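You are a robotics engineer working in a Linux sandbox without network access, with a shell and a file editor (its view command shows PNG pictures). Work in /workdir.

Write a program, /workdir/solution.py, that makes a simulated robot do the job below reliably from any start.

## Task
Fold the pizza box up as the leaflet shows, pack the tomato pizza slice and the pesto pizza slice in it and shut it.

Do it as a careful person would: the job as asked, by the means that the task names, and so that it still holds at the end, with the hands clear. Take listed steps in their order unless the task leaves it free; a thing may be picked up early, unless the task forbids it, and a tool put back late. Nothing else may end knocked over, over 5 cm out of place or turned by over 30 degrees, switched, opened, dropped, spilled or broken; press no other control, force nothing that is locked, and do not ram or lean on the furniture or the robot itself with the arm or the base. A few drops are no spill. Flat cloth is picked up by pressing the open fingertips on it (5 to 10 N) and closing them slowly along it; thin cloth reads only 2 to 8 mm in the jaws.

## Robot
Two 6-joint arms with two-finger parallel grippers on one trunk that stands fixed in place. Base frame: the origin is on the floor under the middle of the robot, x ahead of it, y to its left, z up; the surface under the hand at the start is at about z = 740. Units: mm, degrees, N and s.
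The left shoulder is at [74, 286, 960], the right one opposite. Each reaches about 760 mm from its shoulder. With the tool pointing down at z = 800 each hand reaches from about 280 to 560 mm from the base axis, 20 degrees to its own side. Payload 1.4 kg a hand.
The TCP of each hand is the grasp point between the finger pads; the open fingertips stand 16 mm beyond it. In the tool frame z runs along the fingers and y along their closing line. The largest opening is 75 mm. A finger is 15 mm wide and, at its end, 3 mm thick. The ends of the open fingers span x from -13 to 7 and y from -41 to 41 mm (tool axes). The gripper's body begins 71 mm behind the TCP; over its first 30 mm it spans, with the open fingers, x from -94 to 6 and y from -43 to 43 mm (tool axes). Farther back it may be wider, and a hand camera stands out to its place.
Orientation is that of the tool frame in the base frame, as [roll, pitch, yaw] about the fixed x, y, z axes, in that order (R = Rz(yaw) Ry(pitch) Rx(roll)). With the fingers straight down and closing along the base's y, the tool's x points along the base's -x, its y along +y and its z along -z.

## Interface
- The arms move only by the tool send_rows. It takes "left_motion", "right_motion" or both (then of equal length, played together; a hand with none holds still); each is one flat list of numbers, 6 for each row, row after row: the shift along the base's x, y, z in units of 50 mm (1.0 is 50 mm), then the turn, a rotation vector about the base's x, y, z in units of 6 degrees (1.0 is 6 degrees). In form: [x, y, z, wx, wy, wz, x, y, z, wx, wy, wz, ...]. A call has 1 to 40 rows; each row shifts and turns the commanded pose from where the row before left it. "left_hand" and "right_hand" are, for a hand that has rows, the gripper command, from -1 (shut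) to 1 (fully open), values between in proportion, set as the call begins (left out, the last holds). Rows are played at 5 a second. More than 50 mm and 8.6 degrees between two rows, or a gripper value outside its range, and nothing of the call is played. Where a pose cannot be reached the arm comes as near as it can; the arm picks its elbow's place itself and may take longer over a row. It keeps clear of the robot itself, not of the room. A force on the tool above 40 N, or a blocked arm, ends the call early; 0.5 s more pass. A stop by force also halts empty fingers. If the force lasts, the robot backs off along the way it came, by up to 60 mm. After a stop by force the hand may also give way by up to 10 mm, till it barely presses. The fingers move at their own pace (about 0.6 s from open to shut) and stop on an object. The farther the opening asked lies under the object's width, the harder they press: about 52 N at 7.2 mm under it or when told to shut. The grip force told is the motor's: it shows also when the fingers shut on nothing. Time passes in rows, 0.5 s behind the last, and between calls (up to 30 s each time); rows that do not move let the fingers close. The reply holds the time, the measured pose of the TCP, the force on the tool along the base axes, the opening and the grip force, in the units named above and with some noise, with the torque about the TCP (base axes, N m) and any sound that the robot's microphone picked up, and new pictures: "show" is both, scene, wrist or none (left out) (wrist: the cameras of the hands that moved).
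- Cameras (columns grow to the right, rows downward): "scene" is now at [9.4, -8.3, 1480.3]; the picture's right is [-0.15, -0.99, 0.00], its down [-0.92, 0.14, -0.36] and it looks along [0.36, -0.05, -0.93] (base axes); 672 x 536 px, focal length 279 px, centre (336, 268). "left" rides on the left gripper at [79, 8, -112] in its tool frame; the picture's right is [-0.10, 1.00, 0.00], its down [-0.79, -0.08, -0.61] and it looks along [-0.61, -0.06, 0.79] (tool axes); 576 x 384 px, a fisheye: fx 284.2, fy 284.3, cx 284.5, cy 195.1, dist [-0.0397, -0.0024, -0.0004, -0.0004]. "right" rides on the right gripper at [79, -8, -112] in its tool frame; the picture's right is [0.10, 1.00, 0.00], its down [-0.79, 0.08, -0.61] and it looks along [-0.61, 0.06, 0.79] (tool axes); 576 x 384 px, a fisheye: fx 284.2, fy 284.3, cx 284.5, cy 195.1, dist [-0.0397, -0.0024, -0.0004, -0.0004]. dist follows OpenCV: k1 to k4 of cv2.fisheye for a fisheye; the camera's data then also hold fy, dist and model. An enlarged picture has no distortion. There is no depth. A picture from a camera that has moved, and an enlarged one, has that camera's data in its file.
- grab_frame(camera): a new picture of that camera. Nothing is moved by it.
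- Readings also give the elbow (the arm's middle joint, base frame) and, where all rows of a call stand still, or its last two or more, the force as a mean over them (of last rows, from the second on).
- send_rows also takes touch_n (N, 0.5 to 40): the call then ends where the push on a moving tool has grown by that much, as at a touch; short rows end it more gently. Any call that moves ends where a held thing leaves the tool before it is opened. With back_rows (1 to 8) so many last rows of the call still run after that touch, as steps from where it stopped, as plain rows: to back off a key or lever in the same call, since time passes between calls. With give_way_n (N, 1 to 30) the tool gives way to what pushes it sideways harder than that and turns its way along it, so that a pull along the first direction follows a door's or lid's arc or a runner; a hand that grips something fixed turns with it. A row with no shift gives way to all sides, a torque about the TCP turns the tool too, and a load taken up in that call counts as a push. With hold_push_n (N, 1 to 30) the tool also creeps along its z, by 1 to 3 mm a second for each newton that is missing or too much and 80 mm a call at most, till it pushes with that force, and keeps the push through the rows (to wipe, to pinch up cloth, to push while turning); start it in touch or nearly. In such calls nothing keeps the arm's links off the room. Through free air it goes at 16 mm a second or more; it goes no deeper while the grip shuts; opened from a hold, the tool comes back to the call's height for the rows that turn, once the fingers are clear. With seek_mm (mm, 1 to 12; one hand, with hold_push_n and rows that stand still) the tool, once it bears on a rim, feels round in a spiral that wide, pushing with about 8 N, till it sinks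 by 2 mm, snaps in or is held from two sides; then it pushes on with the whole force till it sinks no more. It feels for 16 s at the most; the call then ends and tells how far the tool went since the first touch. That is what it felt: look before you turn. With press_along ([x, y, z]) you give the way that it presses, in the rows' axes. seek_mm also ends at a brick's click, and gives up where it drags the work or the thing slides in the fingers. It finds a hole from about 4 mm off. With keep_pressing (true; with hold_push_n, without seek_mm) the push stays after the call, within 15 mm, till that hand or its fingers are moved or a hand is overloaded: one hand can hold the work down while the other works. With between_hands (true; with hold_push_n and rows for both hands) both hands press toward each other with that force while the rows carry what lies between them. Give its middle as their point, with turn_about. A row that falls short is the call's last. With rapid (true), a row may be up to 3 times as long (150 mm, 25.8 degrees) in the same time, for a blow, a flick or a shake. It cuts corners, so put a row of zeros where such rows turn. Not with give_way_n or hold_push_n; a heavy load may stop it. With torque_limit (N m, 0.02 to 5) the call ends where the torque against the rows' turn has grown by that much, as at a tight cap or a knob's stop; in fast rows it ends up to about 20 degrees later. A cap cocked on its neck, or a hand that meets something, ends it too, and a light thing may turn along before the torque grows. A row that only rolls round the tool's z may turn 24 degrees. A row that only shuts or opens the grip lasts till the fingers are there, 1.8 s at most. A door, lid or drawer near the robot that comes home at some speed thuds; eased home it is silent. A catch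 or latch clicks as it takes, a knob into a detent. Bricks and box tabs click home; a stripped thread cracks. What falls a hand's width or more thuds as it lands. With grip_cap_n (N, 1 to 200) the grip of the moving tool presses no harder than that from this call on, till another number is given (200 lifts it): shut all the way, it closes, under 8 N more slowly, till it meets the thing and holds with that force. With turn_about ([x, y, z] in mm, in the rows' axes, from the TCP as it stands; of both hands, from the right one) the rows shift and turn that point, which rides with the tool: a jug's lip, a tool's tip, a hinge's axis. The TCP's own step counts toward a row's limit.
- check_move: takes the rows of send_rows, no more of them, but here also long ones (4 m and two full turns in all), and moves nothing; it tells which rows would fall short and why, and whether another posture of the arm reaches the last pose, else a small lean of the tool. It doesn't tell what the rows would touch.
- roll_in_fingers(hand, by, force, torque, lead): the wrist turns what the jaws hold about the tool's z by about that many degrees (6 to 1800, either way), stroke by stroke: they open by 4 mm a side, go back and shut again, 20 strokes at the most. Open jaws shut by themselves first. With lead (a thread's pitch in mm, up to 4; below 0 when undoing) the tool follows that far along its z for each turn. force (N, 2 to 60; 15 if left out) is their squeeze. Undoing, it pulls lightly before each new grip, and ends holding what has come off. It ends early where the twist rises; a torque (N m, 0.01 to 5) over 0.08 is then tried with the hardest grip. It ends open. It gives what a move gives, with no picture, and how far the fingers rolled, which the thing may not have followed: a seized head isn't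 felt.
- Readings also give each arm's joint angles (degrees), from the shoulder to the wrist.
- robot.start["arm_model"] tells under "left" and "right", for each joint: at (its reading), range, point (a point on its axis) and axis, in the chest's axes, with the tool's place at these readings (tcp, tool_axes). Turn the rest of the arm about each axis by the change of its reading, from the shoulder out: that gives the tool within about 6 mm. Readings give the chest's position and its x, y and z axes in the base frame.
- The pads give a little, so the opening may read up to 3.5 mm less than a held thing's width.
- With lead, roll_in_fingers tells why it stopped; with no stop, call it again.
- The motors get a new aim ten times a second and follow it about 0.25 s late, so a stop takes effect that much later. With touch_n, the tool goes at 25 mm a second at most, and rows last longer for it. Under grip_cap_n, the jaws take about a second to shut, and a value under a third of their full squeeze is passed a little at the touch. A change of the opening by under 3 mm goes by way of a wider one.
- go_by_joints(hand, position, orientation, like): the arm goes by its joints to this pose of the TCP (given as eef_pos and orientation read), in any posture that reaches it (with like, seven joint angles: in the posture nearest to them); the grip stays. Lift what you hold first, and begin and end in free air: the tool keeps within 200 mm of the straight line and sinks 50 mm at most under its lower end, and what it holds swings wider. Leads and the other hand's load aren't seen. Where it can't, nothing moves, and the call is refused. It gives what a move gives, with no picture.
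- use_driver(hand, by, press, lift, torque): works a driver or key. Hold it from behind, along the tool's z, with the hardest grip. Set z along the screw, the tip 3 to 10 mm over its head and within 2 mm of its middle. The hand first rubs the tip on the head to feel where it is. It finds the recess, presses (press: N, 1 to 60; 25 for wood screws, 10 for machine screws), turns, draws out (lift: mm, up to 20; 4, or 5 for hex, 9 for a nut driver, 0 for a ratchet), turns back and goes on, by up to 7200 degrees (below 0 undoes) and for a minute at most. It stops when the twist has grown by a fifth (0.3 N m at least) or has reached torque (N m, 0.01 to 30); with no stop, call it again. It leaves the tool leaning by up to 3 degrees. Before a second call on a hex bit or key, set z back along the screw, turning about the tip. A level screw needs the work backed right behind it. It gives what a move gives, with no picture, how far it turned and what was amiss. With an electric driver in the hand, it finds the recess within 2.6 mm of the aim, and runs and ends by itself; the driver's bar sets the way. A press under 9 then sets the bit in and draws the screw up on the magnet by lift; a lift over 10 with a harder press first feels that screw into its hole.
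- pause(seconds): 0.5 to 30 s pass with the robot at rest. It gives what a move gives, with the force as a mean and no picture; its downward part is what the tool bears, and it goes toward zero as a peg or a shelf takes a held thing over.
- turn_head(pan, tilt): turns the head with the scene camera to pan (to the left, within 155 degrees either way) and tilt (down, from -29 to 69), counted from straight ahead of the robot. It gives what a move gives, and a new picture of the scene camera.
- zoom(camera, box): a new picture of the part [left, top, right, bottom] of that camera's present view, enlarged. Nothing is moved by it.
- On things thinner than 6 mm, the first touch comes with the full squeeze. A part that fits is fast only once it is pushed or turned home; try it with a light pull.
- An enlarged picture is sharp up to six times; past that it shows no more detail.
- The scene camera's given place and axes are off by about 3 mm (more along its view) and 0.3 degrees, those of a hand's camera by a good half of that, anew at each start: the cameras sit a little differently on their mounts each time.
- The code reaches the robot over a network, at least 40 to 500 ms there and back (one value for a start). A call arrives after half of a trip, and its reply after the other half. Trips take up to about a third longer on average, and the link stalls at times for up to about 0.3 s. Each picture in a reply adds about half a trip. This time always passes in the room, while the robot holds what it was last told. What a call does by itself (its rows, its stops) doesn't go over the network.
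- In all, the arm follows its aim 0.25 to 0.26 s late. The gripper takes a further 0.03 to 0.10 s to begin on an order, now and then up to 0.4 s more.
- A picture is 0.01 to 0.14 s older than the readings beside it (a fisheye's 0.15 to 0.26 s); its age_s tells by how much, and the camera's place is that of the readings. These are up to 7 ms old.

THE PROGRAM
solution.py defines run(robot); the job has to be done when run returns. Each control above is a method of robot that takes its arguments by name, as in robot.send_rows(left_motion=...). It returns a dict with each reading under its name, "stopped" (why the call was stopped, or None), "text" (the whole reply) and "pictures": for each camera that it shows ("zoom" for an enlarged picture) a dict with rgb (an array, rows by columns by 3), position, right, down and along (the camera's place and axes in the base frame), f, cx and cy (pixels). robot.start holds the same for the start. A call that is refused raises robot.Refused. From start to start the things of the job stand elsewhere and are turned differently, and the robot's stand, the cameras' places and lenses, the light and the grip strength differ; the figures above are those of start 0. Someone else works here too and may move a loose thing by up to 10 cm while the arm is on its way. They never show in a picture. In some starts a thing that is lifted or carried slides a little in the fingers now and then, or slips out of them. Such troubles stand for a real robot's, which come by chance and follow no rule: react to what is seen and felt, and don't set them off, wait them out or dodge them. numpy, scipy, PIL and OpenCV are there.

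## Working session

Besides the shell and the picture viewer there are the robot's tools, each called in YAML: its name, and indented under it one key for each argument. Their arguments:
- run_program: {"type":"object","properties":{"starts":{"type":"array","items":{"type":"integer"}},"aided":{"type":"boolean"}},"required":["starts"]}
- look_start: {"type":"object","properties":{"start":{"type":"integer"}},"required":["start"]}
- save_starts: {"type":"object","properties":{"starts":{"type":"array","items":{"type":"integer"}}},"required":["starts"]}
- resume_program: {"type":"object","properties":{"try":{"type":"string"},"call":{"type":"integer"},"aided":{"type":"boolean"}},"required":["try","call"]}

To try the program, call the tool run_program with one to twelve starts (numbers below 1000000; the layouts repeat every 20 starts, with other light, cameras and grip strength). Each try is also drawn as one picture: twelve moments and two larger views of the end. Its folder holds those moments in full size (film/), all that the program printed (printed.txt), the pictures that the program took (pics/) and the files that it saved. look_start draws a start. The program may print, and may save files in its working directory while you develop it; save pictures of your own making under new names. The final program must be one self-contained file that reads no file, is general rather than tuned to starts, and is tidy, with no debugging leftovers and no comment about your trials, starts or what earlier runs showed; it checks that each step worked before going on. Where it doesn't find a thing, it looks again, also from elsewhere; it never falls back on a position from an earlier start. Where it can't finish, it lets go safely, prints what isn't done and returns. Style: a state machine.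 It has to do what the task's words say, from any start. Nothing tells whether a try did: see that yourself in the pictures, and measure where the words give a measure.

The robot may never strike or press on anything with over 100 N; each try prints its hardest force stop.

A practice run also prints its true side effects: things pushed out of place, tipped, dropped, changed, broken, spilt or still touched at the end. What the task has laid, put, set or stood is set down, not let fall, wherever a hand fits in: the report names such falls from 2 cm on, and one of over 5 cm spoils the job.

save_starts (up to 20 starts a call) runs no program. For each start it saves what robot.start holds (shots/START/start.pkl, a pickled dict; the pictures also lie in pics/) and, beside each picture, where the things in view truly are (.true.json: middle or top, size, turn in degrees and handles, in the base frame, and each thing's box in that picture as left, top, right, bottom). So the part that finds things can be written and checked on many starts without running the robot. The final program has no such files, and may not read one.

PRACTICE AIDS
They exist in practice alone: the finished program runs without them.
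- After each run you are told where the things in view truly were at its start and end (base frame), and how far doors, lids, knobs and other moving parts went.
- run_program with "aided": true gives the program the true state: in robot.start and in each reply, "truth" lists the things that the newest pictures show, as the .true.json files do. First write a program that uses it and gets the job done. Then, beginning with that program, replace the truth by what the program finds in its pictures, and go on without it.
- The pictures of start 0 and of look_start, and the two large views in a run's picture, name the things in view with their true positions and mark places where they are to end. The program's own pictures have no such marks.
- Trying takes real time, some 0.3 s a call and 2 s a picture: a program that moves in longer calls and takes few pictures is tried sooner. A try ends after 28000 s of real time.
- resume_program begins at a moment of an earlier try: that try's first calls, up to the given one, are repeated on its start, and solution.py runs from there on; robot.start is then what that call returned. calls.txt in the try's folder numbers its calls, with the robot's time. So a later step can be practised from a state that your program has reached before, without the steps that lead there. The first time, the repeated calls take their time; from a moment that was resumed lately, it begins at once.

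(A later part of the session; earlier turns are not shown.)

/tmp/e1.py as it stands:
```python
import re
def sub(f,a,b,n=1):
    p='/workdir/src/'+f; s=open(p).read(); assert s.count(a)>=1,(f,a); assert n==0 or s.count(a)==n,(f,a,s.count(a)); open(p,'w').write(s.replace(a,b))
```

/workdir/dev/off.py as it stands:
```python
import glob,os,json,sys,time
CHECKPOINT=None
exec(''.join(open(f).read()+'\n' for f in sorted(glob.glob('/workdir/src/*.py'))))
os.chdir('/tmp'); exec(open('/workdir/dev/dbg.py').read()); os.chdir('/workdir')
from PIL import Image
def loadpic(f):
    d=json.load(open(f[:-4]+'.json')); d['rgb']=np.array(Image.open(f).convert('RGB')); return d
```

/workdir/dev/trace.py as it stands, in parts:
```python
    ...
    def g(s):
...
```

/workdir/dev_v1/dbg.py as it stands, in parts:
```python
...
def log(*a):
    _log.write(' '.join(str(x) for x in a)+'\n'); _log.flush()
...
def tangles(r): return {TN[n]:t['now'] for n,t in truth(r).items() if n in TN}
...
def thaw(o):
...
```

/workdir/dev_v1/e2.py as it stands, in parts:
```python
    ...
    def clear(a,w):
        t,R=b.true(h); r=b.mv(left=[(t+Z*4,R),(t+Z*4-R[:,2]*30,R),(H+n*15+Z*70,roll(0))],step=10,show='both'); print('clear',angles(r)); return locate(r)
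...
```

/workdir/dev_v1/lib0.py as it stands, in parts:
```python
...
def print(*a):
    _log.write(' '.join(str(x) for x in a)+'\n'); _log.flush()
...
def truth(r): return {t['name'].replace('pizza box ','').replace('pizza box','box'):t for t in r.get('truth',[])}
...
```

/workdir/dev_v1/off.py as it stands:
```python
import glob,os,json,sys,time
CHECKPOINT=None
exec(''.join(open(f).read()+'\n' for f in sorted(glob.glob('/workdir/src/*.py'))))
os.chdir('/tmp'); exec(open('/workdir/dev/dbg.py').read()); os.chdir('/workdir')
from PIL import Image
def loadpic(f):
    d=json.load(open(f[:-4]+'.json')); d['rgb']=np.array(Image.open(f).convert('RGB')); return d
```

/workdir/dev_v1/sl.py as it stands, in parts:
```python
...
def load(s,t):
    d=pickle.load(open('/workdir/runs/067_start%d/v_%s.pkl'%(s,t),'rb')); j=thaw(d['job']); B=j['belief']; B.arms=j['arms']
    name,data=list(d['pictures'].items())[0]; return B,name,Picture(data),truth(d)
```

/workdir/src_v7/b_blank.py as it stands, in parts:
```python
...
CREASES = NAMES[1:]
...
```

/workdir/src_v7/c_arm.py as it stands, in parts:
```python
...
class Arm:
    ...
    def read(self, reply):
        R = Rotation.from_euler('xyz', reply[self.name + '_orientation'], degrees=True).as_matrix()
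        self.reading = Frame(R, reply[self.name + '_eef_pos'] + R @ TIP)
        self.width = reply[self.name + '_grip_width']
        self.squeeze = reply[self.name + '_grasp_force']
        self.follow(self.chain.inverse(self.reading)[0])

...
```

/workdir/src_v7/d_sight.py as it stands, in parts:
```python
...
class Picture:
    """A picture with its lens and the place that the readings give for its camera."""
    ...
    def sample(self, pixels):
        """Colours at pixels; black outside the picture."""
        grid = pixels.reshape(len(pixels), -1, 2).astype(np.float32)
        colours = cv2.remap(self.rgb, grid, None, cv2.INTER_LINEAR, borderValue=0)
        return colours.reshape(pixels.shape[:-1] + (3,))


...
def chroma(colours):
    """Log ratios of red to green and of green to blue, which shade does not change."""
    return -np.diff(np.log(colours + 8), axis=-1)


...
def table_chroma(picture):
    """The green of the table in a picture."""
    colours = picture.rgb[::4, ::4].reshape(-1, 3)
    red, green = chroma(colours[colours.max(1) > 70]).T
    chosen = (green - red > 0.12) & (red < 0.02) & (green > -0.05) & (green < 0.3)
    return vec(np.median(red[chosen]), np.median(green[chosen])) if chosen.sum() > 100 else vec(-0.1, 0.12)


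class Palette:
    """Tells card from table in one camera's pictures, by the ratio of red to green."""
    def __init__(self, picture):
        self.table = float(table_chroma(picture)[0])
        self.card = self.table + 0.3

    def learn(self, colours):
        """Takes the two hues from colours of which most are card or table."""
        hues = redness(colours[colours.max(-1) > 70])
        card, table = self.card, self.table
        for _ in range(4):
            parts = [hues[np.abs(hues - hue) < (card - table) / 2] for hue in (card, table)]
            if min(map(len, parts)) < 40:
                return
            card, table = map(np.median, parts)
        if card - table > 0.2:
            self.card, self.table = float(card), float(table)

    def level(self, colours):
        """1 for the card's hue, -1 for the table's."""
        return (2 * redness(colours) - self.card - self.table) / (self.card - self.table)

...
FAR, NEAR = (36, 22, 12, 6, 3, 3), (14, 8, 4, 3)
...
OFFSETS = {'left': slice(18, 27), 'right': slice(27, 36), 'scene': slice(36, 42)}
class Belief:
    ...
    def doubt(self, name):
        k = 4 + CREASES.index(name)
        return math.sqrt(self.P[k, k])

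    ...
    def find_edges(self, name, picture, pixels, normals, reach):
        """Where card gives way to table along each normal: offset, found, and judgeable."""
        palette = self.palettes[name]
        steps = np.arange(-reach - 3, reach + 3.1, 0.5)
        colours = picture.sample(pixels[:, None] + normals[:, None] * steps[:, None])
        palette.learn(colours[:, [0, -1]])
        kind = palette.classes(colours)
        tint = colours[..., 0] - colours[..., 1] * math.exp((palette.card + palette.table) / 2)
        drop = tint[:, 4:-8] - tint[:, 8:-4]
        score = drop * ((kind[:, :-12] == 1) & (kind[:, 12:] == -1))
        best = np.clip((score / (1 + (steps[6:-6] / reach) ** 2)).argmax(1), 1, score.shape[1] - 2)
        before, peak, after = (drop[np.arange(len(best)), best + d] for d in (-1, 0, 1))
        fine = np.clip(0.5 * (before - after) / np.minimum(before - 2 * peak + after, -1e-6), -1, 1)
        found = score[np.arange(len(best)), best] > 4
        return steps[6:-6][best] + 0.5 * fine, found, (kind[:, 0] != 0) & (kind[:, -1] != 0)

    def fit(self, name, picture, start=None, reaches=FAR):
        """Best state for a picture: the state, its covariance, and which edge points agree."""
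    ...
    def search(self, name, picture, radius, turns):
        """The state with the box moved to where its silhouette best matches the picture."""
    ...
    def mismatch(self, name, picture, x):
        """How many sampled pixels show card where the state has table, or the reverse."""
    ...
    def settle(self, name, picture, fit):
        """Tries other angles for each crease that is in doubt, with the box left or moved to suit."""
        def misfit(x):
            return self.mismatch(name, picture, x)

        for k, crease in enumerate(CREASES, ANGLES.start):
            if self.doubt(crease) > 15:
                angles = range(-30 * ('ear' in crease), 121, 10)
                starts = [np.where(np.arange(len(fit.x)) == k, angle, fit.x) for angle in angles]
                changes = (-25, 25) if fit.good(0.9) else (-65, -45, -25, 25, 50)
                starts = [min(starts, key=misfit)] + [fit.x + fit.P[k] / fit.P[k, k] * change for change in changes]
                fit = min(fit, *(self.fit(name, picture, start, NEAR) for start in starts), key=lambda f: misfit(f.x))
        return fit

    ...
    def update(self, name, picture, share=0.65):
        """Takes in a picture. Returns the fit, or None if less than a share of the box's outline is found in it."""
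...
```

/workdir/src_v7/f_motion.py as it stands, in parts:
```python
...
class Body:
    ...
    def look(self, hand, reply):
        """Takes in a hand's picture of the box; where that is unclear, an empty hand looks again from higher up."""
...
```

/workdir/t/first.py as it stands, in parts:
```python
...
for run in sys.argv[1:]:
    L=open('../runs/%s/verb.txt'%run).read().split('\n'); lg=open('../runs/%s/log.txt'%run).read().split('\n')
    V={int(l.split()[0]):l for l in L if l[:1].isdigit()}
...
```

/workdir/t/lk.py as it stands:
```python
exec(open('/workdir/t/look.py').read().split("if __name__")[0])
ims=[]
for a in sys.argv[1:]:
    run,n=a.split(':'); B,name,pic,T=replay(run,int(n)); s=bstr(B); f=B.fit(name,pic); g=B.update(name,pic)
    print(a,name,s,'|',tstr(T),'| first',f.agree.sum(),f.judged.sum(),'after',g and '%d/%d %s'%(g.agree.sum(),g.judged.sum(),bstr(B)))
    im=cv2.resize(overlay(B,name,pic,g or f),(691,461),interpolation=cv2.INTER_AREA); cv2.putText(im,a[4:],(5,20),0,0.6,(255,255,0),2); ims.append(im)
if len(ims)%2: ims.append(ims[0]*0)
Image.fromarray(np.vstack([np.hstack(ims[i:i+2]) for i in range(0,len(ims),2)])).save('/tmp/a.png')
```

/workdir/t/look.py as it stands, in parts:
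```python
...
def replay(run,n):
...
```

View /tmp/a.png

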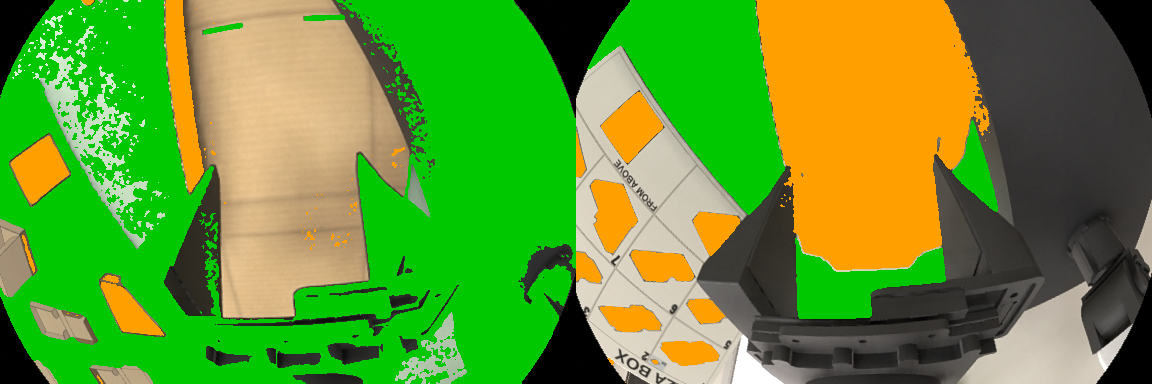

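```bash
cd /workdir/t; cat > /tmp/x3.py <<'E'
exec(open('/workdir/t/look.py').read().split("if __name__")[0])
import re
for d in sorted(glob.glob('/workdir/runs/07[789]*')):
    rows={'left':[],'right':[],'scene':[]}
    for f in glob.glob(d+'/look_*.pkl'):
        L=pickle.load(open(f,'rb')); p=thaw(L[1][2])[L[0]]; rows[L[0]].append((p.table,p.card))
    o=d[14:]
    for n in ('left','right'):
        fs=sorted(glob.glob(d+'/pics/*_%s.json'%n)); tc=[table_chroma(Picture(loadpic(f[:-5]+'.png')))[0] for f in fs[::max(1,len(fs)//6)]]
        r=np.array(rows[n]); o+=' | tc %.2f..%.2f  T %.2f %.2f %.2f C %.2f %.2f %.2f'%(min(tc),max(tc),*np.percentile(r[:,0],[0,50,100]),*np.percentile(r[:,1],[0,50,100]))
    print(o)
E
python3 /tmp/x3.py
```

```text
077_start20 | tc -0.11..-0.10  T -0.12 -0.10 -0.09 C 0.15 0.17 0.23 | tc -0.16..-0.15  T -0.16 -0.15 -0.14 C 0.11 0.13 0.21
077_start21 | tc -0.11..-0.10  T -0.12 -0.10 -0.09 C 0.16 0.18 0.21 | tc -0.06..-0.05  T -0.06 -0.05 -0.05 C 0.21 0.23 0.24
077_start23 | tc -0.12..-0.10  T -0.12 -0.10 -0.09 C 0.16 0.18 0.24 | tc -0.17..-0.15  T -0.16 -0.15 -0.14 C 0.06 0.13 0.14
077_start24 | tc -0.17..-0.16  T -0.18 -0.16 -0.13 C 0.11 0.12 0.16 | tc -0.10..-0.09  T -0.09 -0.08 -0.08 C 0.18 0.19 0.21
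077_start25 | tc -0.10..-0.09  T -0.11 -0.09 -0.08 C 0.18 0.20 0.24 | tc -0.08..-0.07  T -0.09 -0.07 -0.05 C 0.20 0.22 0.23
077_start29 | tc -0.11..-0.10  T -0.12 -0.10 -0.08 C 0.16 0.17 0.25 | tc -0.10..-0.09  T -0.11 -0.09 -0.09 C 0.17 0.18 0.23
077_start30 | tc -0.11..-0.10  T -0.11 -0.10 -0.02 C 0.16 0.19 0.23 | tc -0.10..-0.10  T -0.11 -0.10 -0.08 C 0.17 0.18 0.21
077_start31 | tc -0.10..-0.10  T -0.12 -0.10 -0.08 C 0.16 0.18 0.23 | tc -0.16..-0.14  T -0.16 -0.14 -0.13 C 0.11 0.13 0.18
077_start33 | tc -0.12..-0.11  T -0.12 -0.12 -0.10 C 0.15 0.16 0.18 | tc -0.10..-0.09  T -0.10 -0.08 -0.08 C 0.17 0.17 0.20
077_start36 | tc -0.08..-0.07  T -0.08 -0.07 -0.06 C 0.19 0.21 0.25 | tc -0.09..-0.08  T -0.09 -0.08 -0.07 C 0.19 0.20 0.22
077_start37 | tc -0.13..-0.13  T -0.14 -0.13 -0.12 C 0.14 0.15 0.19 | tc -0.10..-0.08  T -0.10 -0.08 -0.07 C 0.19 0.20 0.22
077_start39 | tc -0.09..-0.07  T -0.09 -0.08 -0.07 C 0.19 0.20 0.25 | tc -0.11..-0.11  T -0.13 -0.10 -0.09 C 0.16 0.17 0.20
078_start22 | tc -0.12..-0.12  T -0.13 -0.12 -0.11 C 0.15 0.16 0.27 | tc -0.09..-0.08  T -0.09 -0.08 -0.08 C 0.18 0.19 0.22
078_start24 | tc -0.17..-0.15  T -0.18 -0.16 -0.12 C 0.11 0.13 0.17 | tc -0.10..-0.08  T -0.11 -0.09 -0.07 C 0.18 0.19 0.21
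078_start26 | tc -0.12..-0.11  T -0.12 -0.11 -0.10 C 0.15 0.17 0.23 | tc -0.11..-0.10  T -0.12 -0.10 -0.09 C 0.17 0.18 0.23
078_start27 | tc -0.11..-0.09  T -0.12 -0.10 -0.02 C 0.17 0.19 0.23 | tc -0.12..-0.12  T -0.13 -0.12 -0.08 C 0.08 0.16 0.20
078_start28 | tc -0.05..-0.05  T -0.06 -0.05 -0.04 C 0.21 0.23 0.27 | tc -0.06..-0.05  T -0.06 -0.05 0.01 C 0.21 0.23 0.25
078_start30 | tc -0.11..-0.10  T -0.12 -0.10 -0.05 C 0.16 0.19 0.23 | tc -0.12..-0.10  T -0.11 -0.10 -0.09 C 0.17 0.19 0.23
078_start32 | tc -0.12..-0.11  T -0.13 -0.11 -0.07 C 0.11 0.17 0.22 | tc -0.14..-0.12  T -0.14 -0.13 -0.11 C 0.14 0.15 0.18
078_start33 | tc -0.12..-0.11  T -0.14 -0.11 -0.08 C 0.15 0.16 0.21 | tc -0.11..-0.10  T -0.11 -0.10 -0.07 C 0.17 0.18 0.20
078_start34 | tc -0.11..-0.10  T -0.12 -0.11 -0.09 C 0.16 0.18 0.23 | tc -0.15..-0.13  T -0.15 -0.13 -0.12 C 0.14 0.15 0.16
078_start35 | tc -0.14..-0.12  T -0.14 -0.13 -0.09 C 0.13 0.15 0.19 | tc -0.09..-0.08  T -0.09 -0.08 -0.06 C 0.18 0.19 0.22
078_start38 | tc -0.10..-0.09  T -0.10 -0.09 -0.08 C 0.12 0.18 0.24 | tc -0.13..-0.12  T -0.13 -0.12 -0.11 C 0.14 0.15 0.17
078_start41 | tc -0.12..-0.11  T -0.12 -0.11 -0.08 C 0.15 0.15 0.19 | tc -0.15..-0.14  T -0.15 -0.14 -0.13 C 0.12 0.13 0.16
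079_start27 | tc -0.12..-0.10  T -0.12 -0.10 0.04 C 0.16 0.19 0.27 | tc -0.14..-0.12  T -0.13 -0.12 -0.10 C 0.15 0.15 0.20
079_start33 | tc -0.12..-0.11  T -0.13 -0.11 -0.09 C 0.15 0.16 0.22 | tc -0.11..-0.09  T -0.12 -0.10 -0.06 C 0.17 0.18 0.20
079_start40 | tc -0.13..-0.11  T -0.14 -0.12 -0.11 C 0.15 0.16 0.20 | tc -0.09..-0.09  T -0.09 -0.09 -0.09 C 0.18 0.19 0.21
079_start41 | tc -0.12..-0.11  T -0.13 -0.11 -0.07 C 0.14 0.15 0.20 | tc -0.14..-0.14  T -0.14 -0.14 -0.13 C 0.12 0.14 0.16
079_start43 | tc -0.12..-0.11  T -0.13 -0.11 -0.10 C 0.16 0.18 0.23 | tc -0.16..-0.14  T -0.16 -0.14 -0.13 C 0.12 0.14 0.18
079_start45 | tc -0.12..-0.11  T -0.13 -0.11 -0.10 C 0.15 0.17 0.22 | tc -0.05..-0.04  T -0.06 -0.04 -0.02 C 0.22 0.24 0.25
079_start49 | tc -0.13..-0.12  T -0.14 -0.13 -0.07 C 0.14 0.16 0.21 | tc -0.12..-0.11  T -0.13 -0.11 -0.10 C 0.15 0.17 0.22
079_start51 | tc -0.10..-0.10  T -0.11 -0.10 -0.07 C 0.17 0.19 0.23 | tc -0.11..-0.10  T -0.11 -0.10 -0.08 C 0.17 0.19 0.23
079_start53 | tc -0.12..-0.11  T -0.13 -0.11 -0.09 C 0.09 0.15 0.22 | tc -0.16..-0.14  T -0.17 -0.14 -0.14 C 0.11 0.12 0.15
079_start56 | tc -0.05..-0.04  T -0.06 -0.05 -0.03 C 0.22 0.23 0.28 | tc -0.10..-0.09  T -0.10 -0.09 -0.08 C 0.18 0.19 0.21
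079_start57 | tc -0.10..-0.08  T -0.11 -0.09 -0.08 C 0.18 0.20 0.25 | tc -0.09..-0.08  T -0.10 -0.08 -0.07 C 0.19 0.20 0.23
079_start59 | tc -0.10..-0.09  T -0.11 -0.09 -0.07 C 0.17 0.18 0.23 | tc -0.11..-0.11  T -0.11 -0.10 -0.10 C 0.15 0.16 0.19
```

```bash
cd /workdir/t; ls ../shots | wc -l; cat > /tmp/x4.py <<'E'
exec(open('/workdir/t/look.py').read().split("if __name__")[0])
R={'left':[],'right':[],'scene':[]}
for d in sorted(glob.glob('/workdir/shots/*')):
    s=pickle.load(open(d+'/start.pkl','rb'))
    for n in R:
        p=Picture(s['pictures'][n]); c=p.rgb[::4,::4].reshape(-1,3); red,green=chroma(c[c.max(1)>70]).T; ch=(green - red > 0.12) & (red < 0.02) & (green > -0.05) & (green < 0.3)
        R[n].append((*table_chroma(p),ch.sum()))
for n in R:
    r=np.array(R[n]); print(n,len(r),[np.round(np.percentile(v,[0,5,50,95,100]),2).tolist() for v in (r[:,0],r[:,1],r[:,1]-r[:,0],r[:,2])])
for d in sorted(glob.glob('/workdir/runs/079*')):
    r=[]
    for f in glob.glob(d+'/look_*.pkl'):
        L=pickle.load(open(f,'rb')); p=thaw(L[1][2])['scene']; r.append((p.table,p.card))
    fs=sorted(glob.glob(d+'/pics/*_scene.json')); tc=[table_chroma(Picture(loadpic(f[:-5]+'.png')))[0] for f in fs[:4]]
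    print(np.round(tc,2).tolist(),np.round(np.median(r,0),2).tolist(),end=' ; ')
E
python3 /tmp/x4.py; grep -n "palette\|Palette\|table_chroma" ../src/*.py | grep -v "^../src/d_sight"; cat ../src/e_room.py
```

```text
20
left 20 [[-0.17, -0.16, -0.1, -0.07, -0.07], [0.06, 0.06, 0.14, 0.17, 0.19], [0.21, 0.21, 0.24, 0.27, 0.28], [3621.0, 3816.7, 4419.5, 5073.75, 5354.0]]
right 20 [[-0.16, -0.16, -0.11, -0.06, -0.04], [0.06, 0.07, 0.13, 0.16, 0.16], [0.17, 0.19, 0.22, 0.26, 0.27], [2156.0, 2190.2, 3260.5, 4410.8, 5186.0]]
scene 20 [[-0.16, -0.16, -0.11, -0.03, -0.02], [0.03, 0.04, 0.12, 0.2, 0.22], [0.17, 0.18, 0.21, 0.28, 0.28], [1541.0, 1543.85, 2188.0, 3021.35, 3104.0]]
[-0.09, -0.1, -0.1, -0.1] [-0.1, 0.17] ; [-0.1, -0.1, -0.1, -0.1] [-0.1, 0.17] ; [-0.11, -0.12, -0.12, -0.12] [-0.12, 0.17] ; [-0.09, -0.09, -0.09, -0.09] [-0.09, 0.17] ; [-0.14, -0.14, -0.14, -0.14] [-0.14, 0.15] ; [-0.07, -0.06, -0.06, -0.06] [-0.06, 0.2] ; [-0.09, -0.09, -0.09, -0.09] [-0.09, 0.19] ; [-0.1, -0.1, -0.1] [-0.1, 0.17] ; [-0.15, -0.14, -0.14] [-0.14, 0.12] ; [-0.13, -0.13, -0.13] [-0.13, 0.14] ; [-0.11, -0.11, -0.11] [-0.11, 0.16] ; [-0.11, -0.11, -0.11, -0.11] [-0.12, 0.16] ; ../src/e_room.py:23:        tint = chroma(colours) - table_chroma(picture)
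../src/e_slices.py:32:    table = table_chroma(picture)
# --------------------------------------------------------------------------- the table top


def square(cells):
    return np.ones((cells, cells), np.uint8)


def morph(mask, operation, cells):
    return cv2.morphologyEx(mask.astype(np.uint8), operation, square(cells)) > 0


class Room:
    """The table's extent and the heights of what stands on it, from the scene camera."""
    CORNER, CELL, SHAPE = vec(100, -600), 5, (160, 280)
    LOW, TALL = 40, 280

    def __init__(self, belief, picture):
        self.level = belief.box.t[2]
        cells = np.stack(np.meshgrid(*map(np.arange, self.SHAPE), indexing='ij'), -1)
        points = np.dstack([self.CORNER + cells * self.CELL, np.full(self.SHAPE, self.level)])
        camera = belief.camera('scene', picture, belief.x)[0]
        colours = picture.sample(picture.project(camera.inverse()(points)))
        tint = chroma(colours) - table_chroma(picture)
        eye = belief.box.inverse()(camera.t)
        rays = belief.box.inverse()(points.reshape(-1, 3)) - eye
        card = PATTERN.cast(panel_frames(belief.x[ANGLES]), eye, rays)[1].reshape(self.SHAPE) >= 0
        bare = morph(np.linalg.norm(tint, axis=-1) < 0.07, cv2.MORPH_OPEN, 3)
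        dark = colours.max(-1) < 0.55 * np.median(colours.max(-1)[bare])
        dark = morph(morph(dark, cv2.MORPH_OPEN, 5), cv2.MORPH_DILATE, 3)
        _, parts, sizes, _ = cv2.connectedComponentsWithStats(bare.astype(np.uint8))
        bare &= sizes[parts, cv2.CC_STAT_AREA] > 1000
        table = cv2.fillConvexPoly(np.zeros(self.SHAPE, np.uint8),
                                   cv2.convexHull(np.argwhere(bare)[:, ::-1].astype(np.int32)), 1)
        self.inside = cv2.distanceTransform(table, cv2.DIST_L2, 3) * self.CELL
        bare |= morph(card, cv2.MORPH_DILATE, 5)
        things = morph((table > 0) & ~bare & ~dark, cv2.MORPH_OPEN, 5)
        pale = things & (np.linalg.norm(tint, axis=-1) < 0.2)
        tall = morph(morph(pale, cv2.MORPH_OPEN, 3), cv2.MORPH_CLOSE, 21)
        tall = morph(morph(tall, cv2.MORPH_OPEN, 15), cv2.MORPH_DILATE, 15) & tall
        for row in range(self.SHAPE[0] // 4, 0, -1):
            things[row - 1] |= things[row] & ~bare[row - 1]
        rise = np.cumsum(np.maximum.accumulate(tall), 0) * self.CELL * 2.5
        heights = np.where(rise > 0, np.minimum(self.LOW + rise, self.TALL), things * self.LOW)
        self.heights = cv2.dilate(heights.astype(np.float32), square(5))

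    def cells(self, points):
        index = np.round((points[..., :2] - self.CORNER) / self.CELL).astype(int)
        return tuple(np.moveaxis(np.clip(index, 0, np.array(self.SHAPE) - 1), -1, 0))

    def hits(self, points):
        """How many of the points lie in something that stands on the table."""
        heights = self.heights[self.cells(points)]
        return int(((heights > 0) & (points[..., 2] < self.level + heights)).sum())

    def bare(self, points):
        return (self.inside[self.cells(points)] > 5) & (self.heights[self.cells(points)] == 0)

    def margin(self, box):
        """How far the middle of the box is from the table's edge."""
        return self.inside[self.cells(box.t)]
```

```bash
cd /workdir; cat dev/off.py; cat > /tmp/e.py <<'E'
exec(open('/tmp/e1.py').read())
s=open('/workdir/src/d_sight.py').read()
a=s.index('    def learn(self, colours):'); b=s.index('    def level(self, colours):')
s=s[:a]+s[b:]
open('/workdir/src/d_sight.py','w').write(s)
sub('d_sight.py',"self.card = self.table + 0.3\n","self.card = self.table + 0.28\n")
sub('d_sight.py',"        palette.learn(colours[:, [0, -1]])\n","")
sub('d_sight.py',"(red < 0.02)","(red < 0.05)")
sub('d_sight.py',"angles = range(-30 * ('ear' in crease), 121, 10)","angles = range(-52, 121, 7) if 'ear' in crease else range(0, 121, 10)")
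E
python3 /tmp/e.py; cat > /tmp/x5.py <<'E'
exec(open('/workdir/t/look.py').read().split("if __name__")[0])
import re,random
random.seed(int(sys.argv[1])); out=[]
for d in sorted(glob.glob('/workdir/runs/079*')):
    run=d.split('/')[-1]; pal={n:Palette(Picture(loadpic(sorted(glob.glob(d+'/pics/*_%s.json'%n))[0][:-5]+'.png'))) for n in OFFSETS}
    old={}; n=0
    for l in open(d+'/verb.txt'):
        if l[0].isdigit(): n=int(l.split()[0])
        elif 'LOOK' in l: old[n]=l.strip()
    for n in random.sample(sorted(old),12):
        try: B,name,pic,T=replay(run,n)
        except FileNotFoundError: continue
        B.palettes=pal; g=B.update(name,pic,0.8); b=truth(T).get('box')
        m=re.search(r'(\d+)/(\d+) d\((\S+),(\S+),(\S+)\)',old[n])
        if not g or not m or not b: print(run,n,old[n],'->',g and (g.agree.sum(),g.judged.sum())); continue
        e=B.x[:2]-b['centre'][:2]; o=[float(v) for v in m.groups()]; out.append((o[0],o[0]/o[1],np.hypot(o[2],o[3]),g.agree.sum(),g.agree.sum()/g.judged.sum(),np.hypot(*e)))
        if abs(out[-1][1]-out[-1][4])>0.08 or abs(out[-1][2]-out[-1][5])>3: print(run,n,np.round(out[-1],2).tolist())
print(np.round(np.mean(out,0),3).tolist())
E
cd t; python3 /tmp/x5.py 1 > /tmp/o1 & python3 /tmp/x5.py 2; wait; cat /tmp/o1
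```

```text
import glob,os,json,sys,time
CHECKPOINT=None
exec(''.join(open(f).read()+'\n' for f in sorted(glob.glob('/workdir/src/*.py'))))
os.chdir('/tmp'); exec(open('/workdir/dev/dbg.py').read()); os.chdir('/workdir')
from PIL import Image
def loadpic(f):
    d=json.load(open(f[:-4]+'.json')); d['rgb']=np.array(Image.open(f).convert('RGB')); return d
079_start27 69 LOOK left None d(-0,4,-2) -> (np.int64(75), np.int64(76))
079_start33 931 LOOK left None d(-1,4,2) inner 89/98 top 89/81 wing+ 83/23 -> None
079_start40 60 LOOK left None d(-2,-1,0) -> None
079_start41 587 LOOK right 96/98 d(-7,3,1) inner 89/98 top 89/80 wing+ 97/103 -> None
079_start41 465 LOOK left None d(46,8,-5) be+ 87/76 inner 89/98 top 89/80 wing+ 88/33 -> None
079_start49 528 LOOK left 95/124 d(-5,-2,0) be+ 87/75 be- 87/76 top 89/81 wing- 77/0 -> None
079_start53 62 [107.0, 0.84, 3.61, 107.0, 1.0, 3.78]
079_start53 54 [242.0, 0.82, 4.0, 237.0, 0.94, 3.6]
[144.13, 0.948, 4.567, 143.703, 0.951, 4.533]
079_start27 82 [52.0, 0.84, 1.0, 147.0, 1.0, 0.93]
079_start27 74 [52.0, 0.79, 1.41, 148.0, 1.0, 1.32]
079_start40 222 LOOK left None d(0,-3,-1) be- 2/-38 side- 94/81 -> None
079_start41 292 LOOK right 151/155 d(-1,2,0) be+ 87/76 -> None
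079_start41 293 LOOK right 125/125 d(-2,3,0) be+ 87/76 -> None
079_start43 184 LOOK left None d(5,-1,-0) -> (np.int64(165), np.int64(192))
079_start49 526 LOOK left None d(-0,2,1) be+ 87/75 be- 87/76 inner 89/98 top 89/81 wing- 88/0 -> None
079_start53 7 [129.0, 0.91, 2.24, 129.0, 1.0, 2.45]
079_start59 198 LOOK left None d(143,20,79) be- 87/29 -> None
079_start59 199 LOOK left None d(143,20,79) be- 87/29 -> None
[143.226, 0.951, 4.376, 144.08, 0.955, 4.386]
```

```bash
cd /workdir; sh V 079_start49 512 540 wing | cut -c1-120 | grep -v "draw_up" | sed 's/be[+-] 87.7. //g; s/inner 89.9. //; s/top 89.8. //'; cd t; python3 lk.py 079_start49:524 079_start49:526 079_start41:292 079_start41:465
```

```text
516 stroke l[-58 215 23] w48.2 g0 F[0 0 1] W2 T(354,112,1,0,0)
517 rise l[-56 218 104] w75.1 g0 F[0 0 1] W1 T(354,112,1,0,0)
 LOOK left 125/131 d(-1,2,1) wing- 44/1
 ARRANGE 'left', 1, 0) at [352.6 114.3 1.1] 0.0s
518 travel l[-72 211 47] w75.1 g0 F[0 -1 -1] W0 T(354,112,1,0,0)
 LOOK left 118/125 d(-3,3,1) wing- 27/1
519 stroke l[-77 211 12] w75.1 g0 F[0 -1 -5] W0 T(354,112,1,0,0)
 LOOK left 108/113 d(-1,3,1) wing- 26/1
524 stroke l[-65 210 2] w56.7 g0 F[0 0 1] W2 T(353,113,1,0,0)
525 stroke l[-62 213 16] w56.7 g0 F[-1 0 5] W1 T(353,113,1,0,0)
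526 rise l[-59 216 103] w74.9 g0 F[-1 0 4] W1 T(353,113,1,0,0)
 LOOK left None d(-0,2,1) wing- 88/0
527 rise l[-55 220 152] w74.9 g0 F[-1 0 3] W0 T(353,113,1,0,0)
 LOOK left None d(-0,2,1) wing- 88/0
528 rise l[-53 225 200] w74.9 g0 F[-1 0 4] W1 T(353,113,1,0,0)
 LOOK left 95/124 d(-5,-2,0) wing- 77/0
529 stroke l[-54 222 101] w74.9 g0 F[-1 -1 2] W1 T(353,113,1,0,0)
530 anchor l[-58 218 101] w74.9 g0 F[0 0 1] W1 T(353,113,1,0,0)
531 travel T(353,113,1,0,0)
532 views T(353,113,1,0,0)
 LOOK scene 283/317 d(-0,-2,-0) wing- 70/0
533 anchor T(353,113,1,0,0)
534 travel r[-59 -38 187] w65.8 g0 F[0 0 1] W0 T(353,113,1,0,0)
 LOOK right 180/233 d(0,-2,0) wing- 71/0
535 travel T(353,113,1,0,0)
536 travel l[-43 69 186] w74.9 g0 F[0 0 1] W0 T(353,113,1,0,0)
 LOOK left 224/235 d(0,-2,0) wing- 69/0
 ARRANGE 'left', 1, 0) at [353.3 111.2 0. ] 0.0s
537 travel l[-71 211 53] w74.9 g0 F[0 -1 -3] W1 T(353,113,1,0,0)
 LOOK left 114/123 d(-4,-2,-0) wing- 32/0
538 stroke l[-76 208 11] w74.9 g0 F[0 0 0] W0 T(353,113,1,0,0)
 LOOK left 102/116 d(-3,-2,-0) wing- 32/0Traceback (most recent call last):
  File "/workdir/t/lk.py", line 4, in <module>
    run,n=a.split(':'); B,name,pic,T=replay(run,int(n)); s=bstr(B); f=B.fit(name,pic); g=B.update(name,pic)
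                                     ~~~~~~^^^^^^^^^^^^
  File "<string>", line 3, in replay
FileNotFoundError: [Errno 2] No such file or directory: '/workdir/runs/079_start49/look_524.pkl'
```

```bash
cd /workdir/t; python3 lk.py 079_start49:517 079_start49:526 079_start49:536 079_start41:292
```

```text
079_start49:517 left B(353,115,0.7) be+=87 be-=87 front=88 fe+=87 fe-=87 inner=89 side+=90 side-=92 top=89 wing-=88 | T(354,112,1,0,0) be+=75 be-=76 fe-=90 inner=98 side+=90 side-=90 top=81 | first 90 123 after 125/130 B(353,114,1.1) be+=87 be-=87 front=88 fe+=87 fe-=87 inner=89 side+=90 side-=92 top=89 wing-=44
079_start49:526 left B(353,115,0.7) be+=87 be-=87 front=88 fe+=87 fe-=87 inner=89 side+=90 side-=92 top=89 wing-=88 | T(353,113,1,0,0) be+=75 be-=76 fe-=90 inner=98 side+=90 side-=90 top=81 | first 88 120 after 88/121 B(351,112,0.6) be+=87 be-=87 front=88 fe+=87 fe-=87 inner=89 side+=90 side-=92 top=89 wing-=86
079_start49:536 left B(353,111,0.0) be+=87 be-=87 flap=-2 front=88 fe+=87 fe-=87 inner=89 side+=90 side-=91 top=89 wing-=71 | T(353,113,1,0,0) be+=75 be-=76 front=89 inner=98 side+=90 side-=90 top=81 | first 220 232 after 221/232 B(353,111,0.0) be+=87 be-=87 front=88 fe+=87 fe-=87 inner=89 side+=90 side-=91 top=89 wing+=-2 wing-=69
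079_start41:292 right B(396,141,-12.0) be+=87 be-=87 front=90 fe+=87 fe-=87 inner=100 side+=91 side-=91 top=78 | T(394,139,0,-12,0) be+=76 be-=88 front=89 fe+=90 fe-=90 inner=99 side+=90 side-=90 top=80 | first 151 155 after 151/155 B(393,141,-12.0) be+=87 be-=87 front=89 fe+=87 fe-=87 inner=100 side+=91 side-=91 top=78
```

View /tmp/a.png

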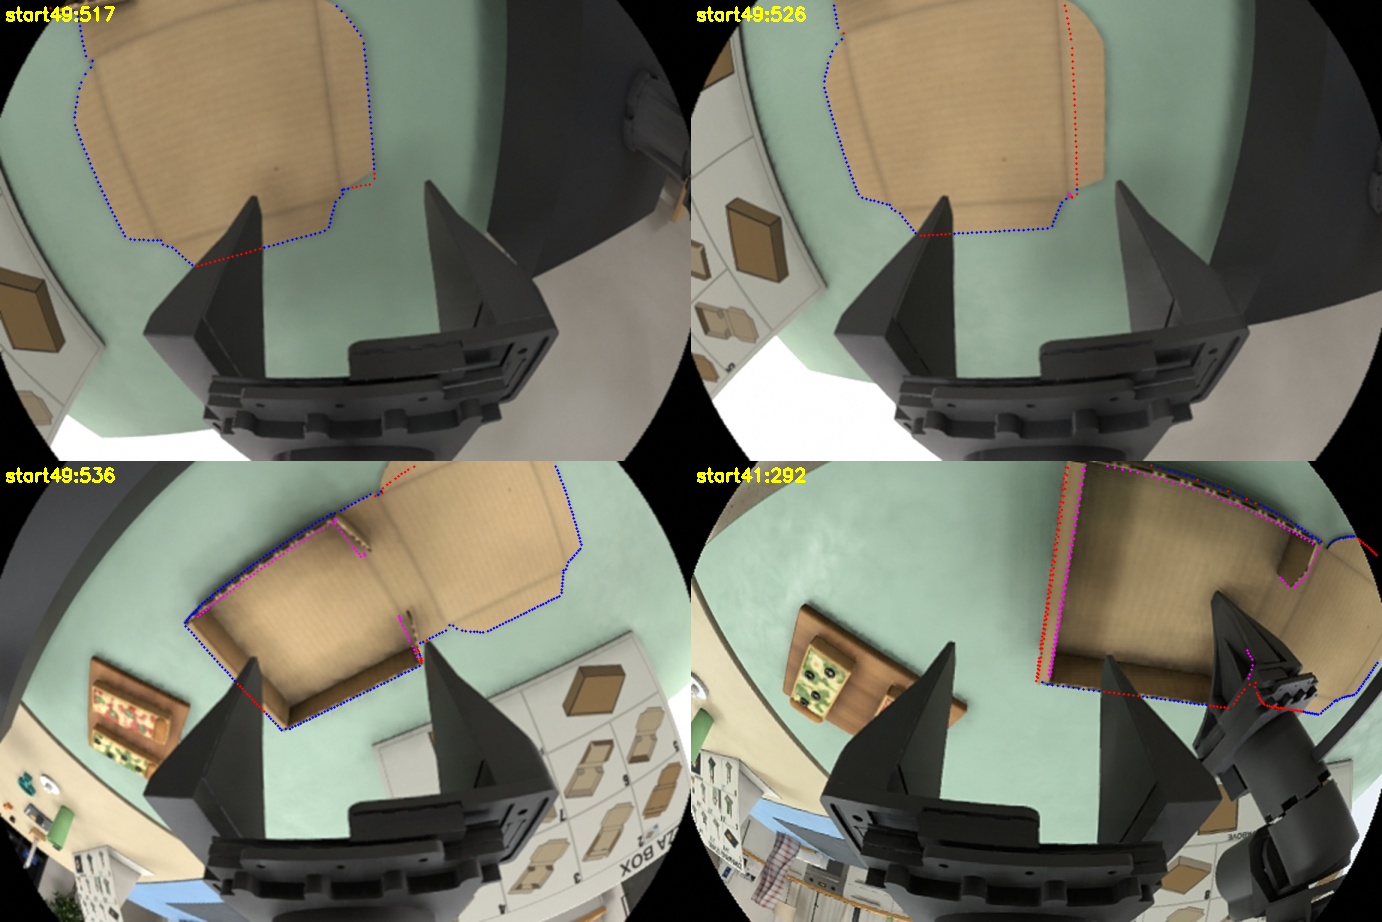

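```bash
cd /workdir; for r in 49 43 33 57; do grep "stroke wing" runs/079_start$r/log.txt | sed "s/ stroke//; s/'left', //; s/ d(.*//; s/true //; s/  */ /g" | awk '{printf "%s%s%s:%s/%s%s  ", $1,$3,$4,$5,$6,($7=="bent"?"B":"")}' ; echo; echo; done
```

```text
346(1,10):0->1/1  361(-1,-10):1->20/1  377(1,0):20->44/0B  391(1,0):44->44/0B  405(1,0):44->45/0B  419(1,0):45->45/0B  433(1,0):45->45/0B  447(1,0):45->44/0B  461(1,0):44->38/0B  475(1,0):38->43/0B  489(1,0):43->38/0B  503(1,0):38->43/1B  517(1,0):43->43/1B  529(1,0):43->77/0  550(1,0):68->43/0B  564(1,0):43->44/0B  578(1,0):44->40/0B  592(1,0):40->45/0B  600(1,0):45->29/0  608(1,0):29->31/1  623(1,0):31->45/0B  637(1,0):45->43/0B  651(1,0):43->44/0B  665(1,0):44->44/1B  679(1,0):44->44/0B  693(1,0):44->45/0B  707(1,0):45->44/0B  721(1,0):44->45/0B  737(1,10):3->-3/1  752(1,10):-3->9/11  764(1,10):9->37/32  779(1,0):37->91/89B  790(-1,0):0->8/13  801(-1,0):8->34/33  814(-1,0):34->79/78  832(1,10):79->98/97B  

390(1,10):0->-5/0  408(-1,-10):-5->-5/0  419(-1,-10):-5->3/1  440(1,10):0->0/0  447(1,10):0->5/0  461(1,10):5->7/0  471(1,10):7->1/0  487(-1,-10):1->32/0  502(1,0):32->41/0B  510(1,0):41->25/0  525(1,0):25->52/0B  539(1,0):52->42/0B  553(1,0):42->44/0B  567(1,0):44->43/0B  581(1,0):43->42/0B  595(1,0):42->47/0B  609(1,0):47->43/0B  625(1,10):1->1/0  638(1,10):1->13/0  650(1,0):13->4/2  664(1,10):4->6/4  674(1,10):6->3/4  685(1,10):3->30/22  700(1,0):30->88/86B  710(-1,0):0->-1/0  723(-1,0):-1->4/5  733(-1,-10):4->1/4  748(-1,0):1->18/17  764(-1,-10):18->38/34B  781(-1,0):38->70/68  799(1,10):70->98/97B  

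498(1,0):0->0/0  511(-1,-10):0->-5/0  524(-1,-10):-5->-4/0  536(-1,-10):-4->-5/0  546(-1,-10):-5->-5/1  559(-1,-10):-5->-4/0  572(-1,-10):-4->-4/0  584(-1,-10):-4->-5/0  594(-1,-10):-5->-4/1  607(-1,-10):-4->-5/0  620(-1,-10):-5->-6/1  632(-1,-10):-6->-5/1  642(-1,-10):-5->-5/1  655(-1,-10):-5->-5/1  670(-1,-10):-3->-3/1  684(-1,-10):-3->-4/2  697(-1,-10):-4->-4/2  710(-1,-10):-4->-4/2  720(-1,-10):-4->-4/3  735(-1,-10):-4->1/9  749(-1,0):1->16/9  761(1,0):16->6/11  772(1,0):6->11/12  783(1,0):11->14/13  793(1,0):14->22/18  808(1,0):22->44/35B  823(1,0):44->90/88B  833(-1,-10):0->-3/0  846(-1,-10):-3->-1/0  858(-1,-10):-1->-4/1  871(-1,-10):-4->-3/1  881(-1,-10):-3->-1/1  895(1,0):-1->5/1  906(1,0):5->15/14  924(1,0):15->82/23B  957(1,0):87->90/88B  971(-1,0):54->63/59B  987(-1,-10):63->97/96B  

318(1,10):0->-2/0  331(1,10):-2->2/0  342(1,10):2->13/1  353(1,10):13->-2/0  363(1,10):-2->0/0  377(1,10):0->0/2  392(1,10):0->7/6  403(1,10):7->25/21  417(1,0):25->43/21B  431(1,0):43->46/27B  445(1,0):46->71/69B  466(1,0):71->83/80B  482(1,0):83->97/96B  493(-1,0):0->18/16  508(-1,-10):18->42/37B  529(-1,0):42->96/-99B  
```

```bash
cd /workdir/t; cat > /tmp/x6.py <<'E'
exec(open('/workdir/t/look.py').read().split("if __name__")[0])
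for a in sys.argv[1:]:
    run,n,cr=a.split(':'); B,name,pic,T=replay(run,int(n)); k=4+CREASES.index(cr); B.palettes[name]=Palette(pic)
    f0=B.fit(name,pic); o='%s prior %d(%d) true %d: '%(a[4:],B.x[k],B.doubt(cr),tangles(T).get(cr,-99))
    for ang in (0,20,45,70):
        x=f0.x.copy(); x[k]=ang; f=B.fit(name,pic,x,NEAR); o+=' [%d m%d -> %d m%d a%d/%d]'%(ang,B.mismatch(name,pic,x),f.x[k],B.mismatch(name,pic,f.x),f.agree.sum(),f.judged.sum())
    print(o)
E
python3 /tmp/x6.py 079_start49:{361,377,378,517,526}:wing- 079_start43:{487,502,525,539}:wing-
```

```text
start49:361:wing- prior 16(19) true 0:  [0 m6 -> 21 m7 a161/167] [20 m6 -> 20 m5 a161/167] [45 m46 -> 20 m6 a161/167] [70 m157 -> 20 m6 a163/167]
start49:377:wing- prior 88(19) true 0:  [0 m0 -> 44 m8 a121/130] [20 m10 -> 84 m148 a91/126] [45 m10 -> 44 m8 a123/130] [70 m83 -> 84 m147 a91/127]
start49:378:wing- prior 44(3) true 0:  [0 m135 -> 43 m92 a47/108] [20 m139 -> 43 m92 a46/108] [45 m100 -> 43 m92 a46/105] [70 m263 -> 43 m92 a47/110]
start49:517:wing- prior 88(19) true 0:  [0 m0 -> 43 m8 a125/131] [20 m7 -> 88 m180 a90/124] [45 m11 -> 43 m8 a125/131] [70 m92 -> 88 m181 a90/124]
start49:526:wing- prior 88(19) true 0:  [0 m29 -> 43 m15 a110/126] [20 m30 -> 86 m225 a88/121] [45 m40 -> 86 m222 a87/119] [70 m135 -> 86 m225 a88/121]
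start43:487:wing- prior 19(19) true 0:  [0 m18 -> -2 m18 a181/181] [20 m20 -> -2 m18 a181/181] [45 m32 -> 33 m18 a179/180] [70 m122 -> 32 m18 a179/180]
start43:502:wing- prior 88(19) true 0:  [0 m10 -> 88 m195 a91/127] [20 m18 -> 88 m195 a91/128] [45 m25 -> 87 m193 a91/127] [70 m105 -> 88 m194 a92/128]
start43:525:wing- prior 88(19) true 0:  [0 m23 -> 52 m35 a103/123] [20 m38 -> 80 m154 a85/121] [45 m29 -> 52 m35 a107/122] [70 m106 -> 81 m158 a85/120]
start43:539:wing- prior 88(19) true 0:  [0 m12 -> 88 m194 a88/124] [20 m21 -> 88 m195 a88/124] [45 m25 -> 42 m20 a124/130] [70 m105 -> 88 m195 a88/124]
```

```bash
cd /workdir; cat > /tmp/x7.py <<'E'
import glob,re,collections
S=collections.defaultdict(lambda:[0,0])
for d in sorted(glob.glob('runs/07[89]*')):
    last={}; cnt=collections.Counter()
    for l in open(d+'/log.txt'):
        if 'TROUBLE' in l: cnt.clear()
        m=re.search(r"stroke (wing.|side.) \('(\w)\w+', (-?\d), (-?\d+)\) (-?\d+)->(-?\d+) true (-?\d+) .*\[ *(\d+) +(-?\d+) +(-?\d+)\]",l)
        if not m: continue
        n=m[1]; t0=last.get(n,0); t1=int(m[7]); last[n]=t1; c=cnt[n]; cnt[n]+=1
        if t0<4 and int(m[5])<10:
            ok=t1>=t0+3
            for k in ((n,m[2],m[3],m[4]),(n[:4],'grip',(15,20,24,18)[c%4]),(n[:4],'along',(0,12,-12)[c%3]),(n[:4],'est',int(m[5])//3*3),(n,'x',int(m[8])//30*30),(n[:4],'try',min(c,4))): S[k][0]+=ok; S[k][1]+=1
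for k in sorted(S,key=str): print(k,'%d/%d'%tuple(S[k]),end='; ')
E
python3 /tmp/x7.py
```

```text
('side', 'along', -12) 4/5; ('side', 'along', 0) 37/49; ('side', 'along', 12) 7/12; ('side', 'est', -3) 4/6; ('side', 'est', -6) 1/2; ('side', 'est', 0) 42/57; ('side', 'est', 3) 1/1; ('side', 'grip', 15) 36/48; ('side', 'grip', 18) 1/1; ('side', 'grip', 20) 7/12; ('side', 'grip', 24) 4/5; ('side', 'try', 0) 36/48; ('side', 'try', 1) 7/12; ('side', 'try', 2) 4/5; ('side', 'try', 3) 1/1; ('side+', 'l', '-1', '-10') 1/2; ('side+', 'l', '1', '0') 20/27; ('side+', 'l', '1', '10') 1/1; ('side+', 'r', '-1', '-10') 2/2; ('side+', 'x', 240) 2/2; ('side+', 'x', 270) 3/3; ('side+', 'x', 300) 4/5; ('side+', 'x', 330) 11/14; ('side+', 'x', 360) 1/5; ('side+', 'x', 390) 3/3; ('side-', 'l', '-1', '-10') 10/12; ('side-', 'l', '-1', '0') 7/13; ('side-', 'l', '1', '0') 6/8; ('side-', 'r', '1', '-10') 1/1; ('side-', 'x', 300) 1/2; ('side-', 'x', 330) 11/14; ('side-', 'x', 360) 5/9; ('side-', 'x', 390) 3/5; ('side-', 'x', 420) 2/2; ('side-', 'x', 450) 2/2; ('wing', 'along', -12) 4/29; ('wing', 'along', 0) 24/69; ('wing', 'along', 12) 12/45; ('wing', 'est', -3) 6/37; ('wing', 'est', -6) 6/31; ('wing', 'est', -9) 1/2; ('wing', 'est', 0) 22/64; ('wing', 'est', 3) 5/8; ('wing', 'est', 6) 0/1; ('wing', 'grip', 15) 17/59; ('wing', 'grip', 18) 5/19; ('wing', 'grip', 20) 14/41; ('wing', 'grip', 24) 4/24; ('wing', 'try', 0) 16/45; ('wing', 'try', 1) 11/29; ('wing', 'try', 2) 1/17; ('wing', 'try', 3) 5/15; ('wing', 'try', 4) 7/37; ('wing+', 'l', '-1', '-10') 10/39; ('wing+', 'l', '-1', '0') 8/15; ('wing+', 'l', '1', '0') 2/3; ('wing+', 'x', 300) 2/2; ('wing+', 'x', 330) 14/32; ('wing+', 'x', 360) 2/21; ('wing+', 'x', 390) 2/2; ('wing-', 'l', '-1', '-10') 4/38; ('wing-', 'l', '-1', '0') 1/1; ('wing-',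 'l', '1', '0') 7/16; ('wing-', 'l', '1', '10') 8/31; ('wing-', 'x', 300) 2/4; ('wing-', 'x', 330) 14/74; ('wing-', 'x', 360) 3/7; ('wing-', 'x', 390) 1/1; 
```

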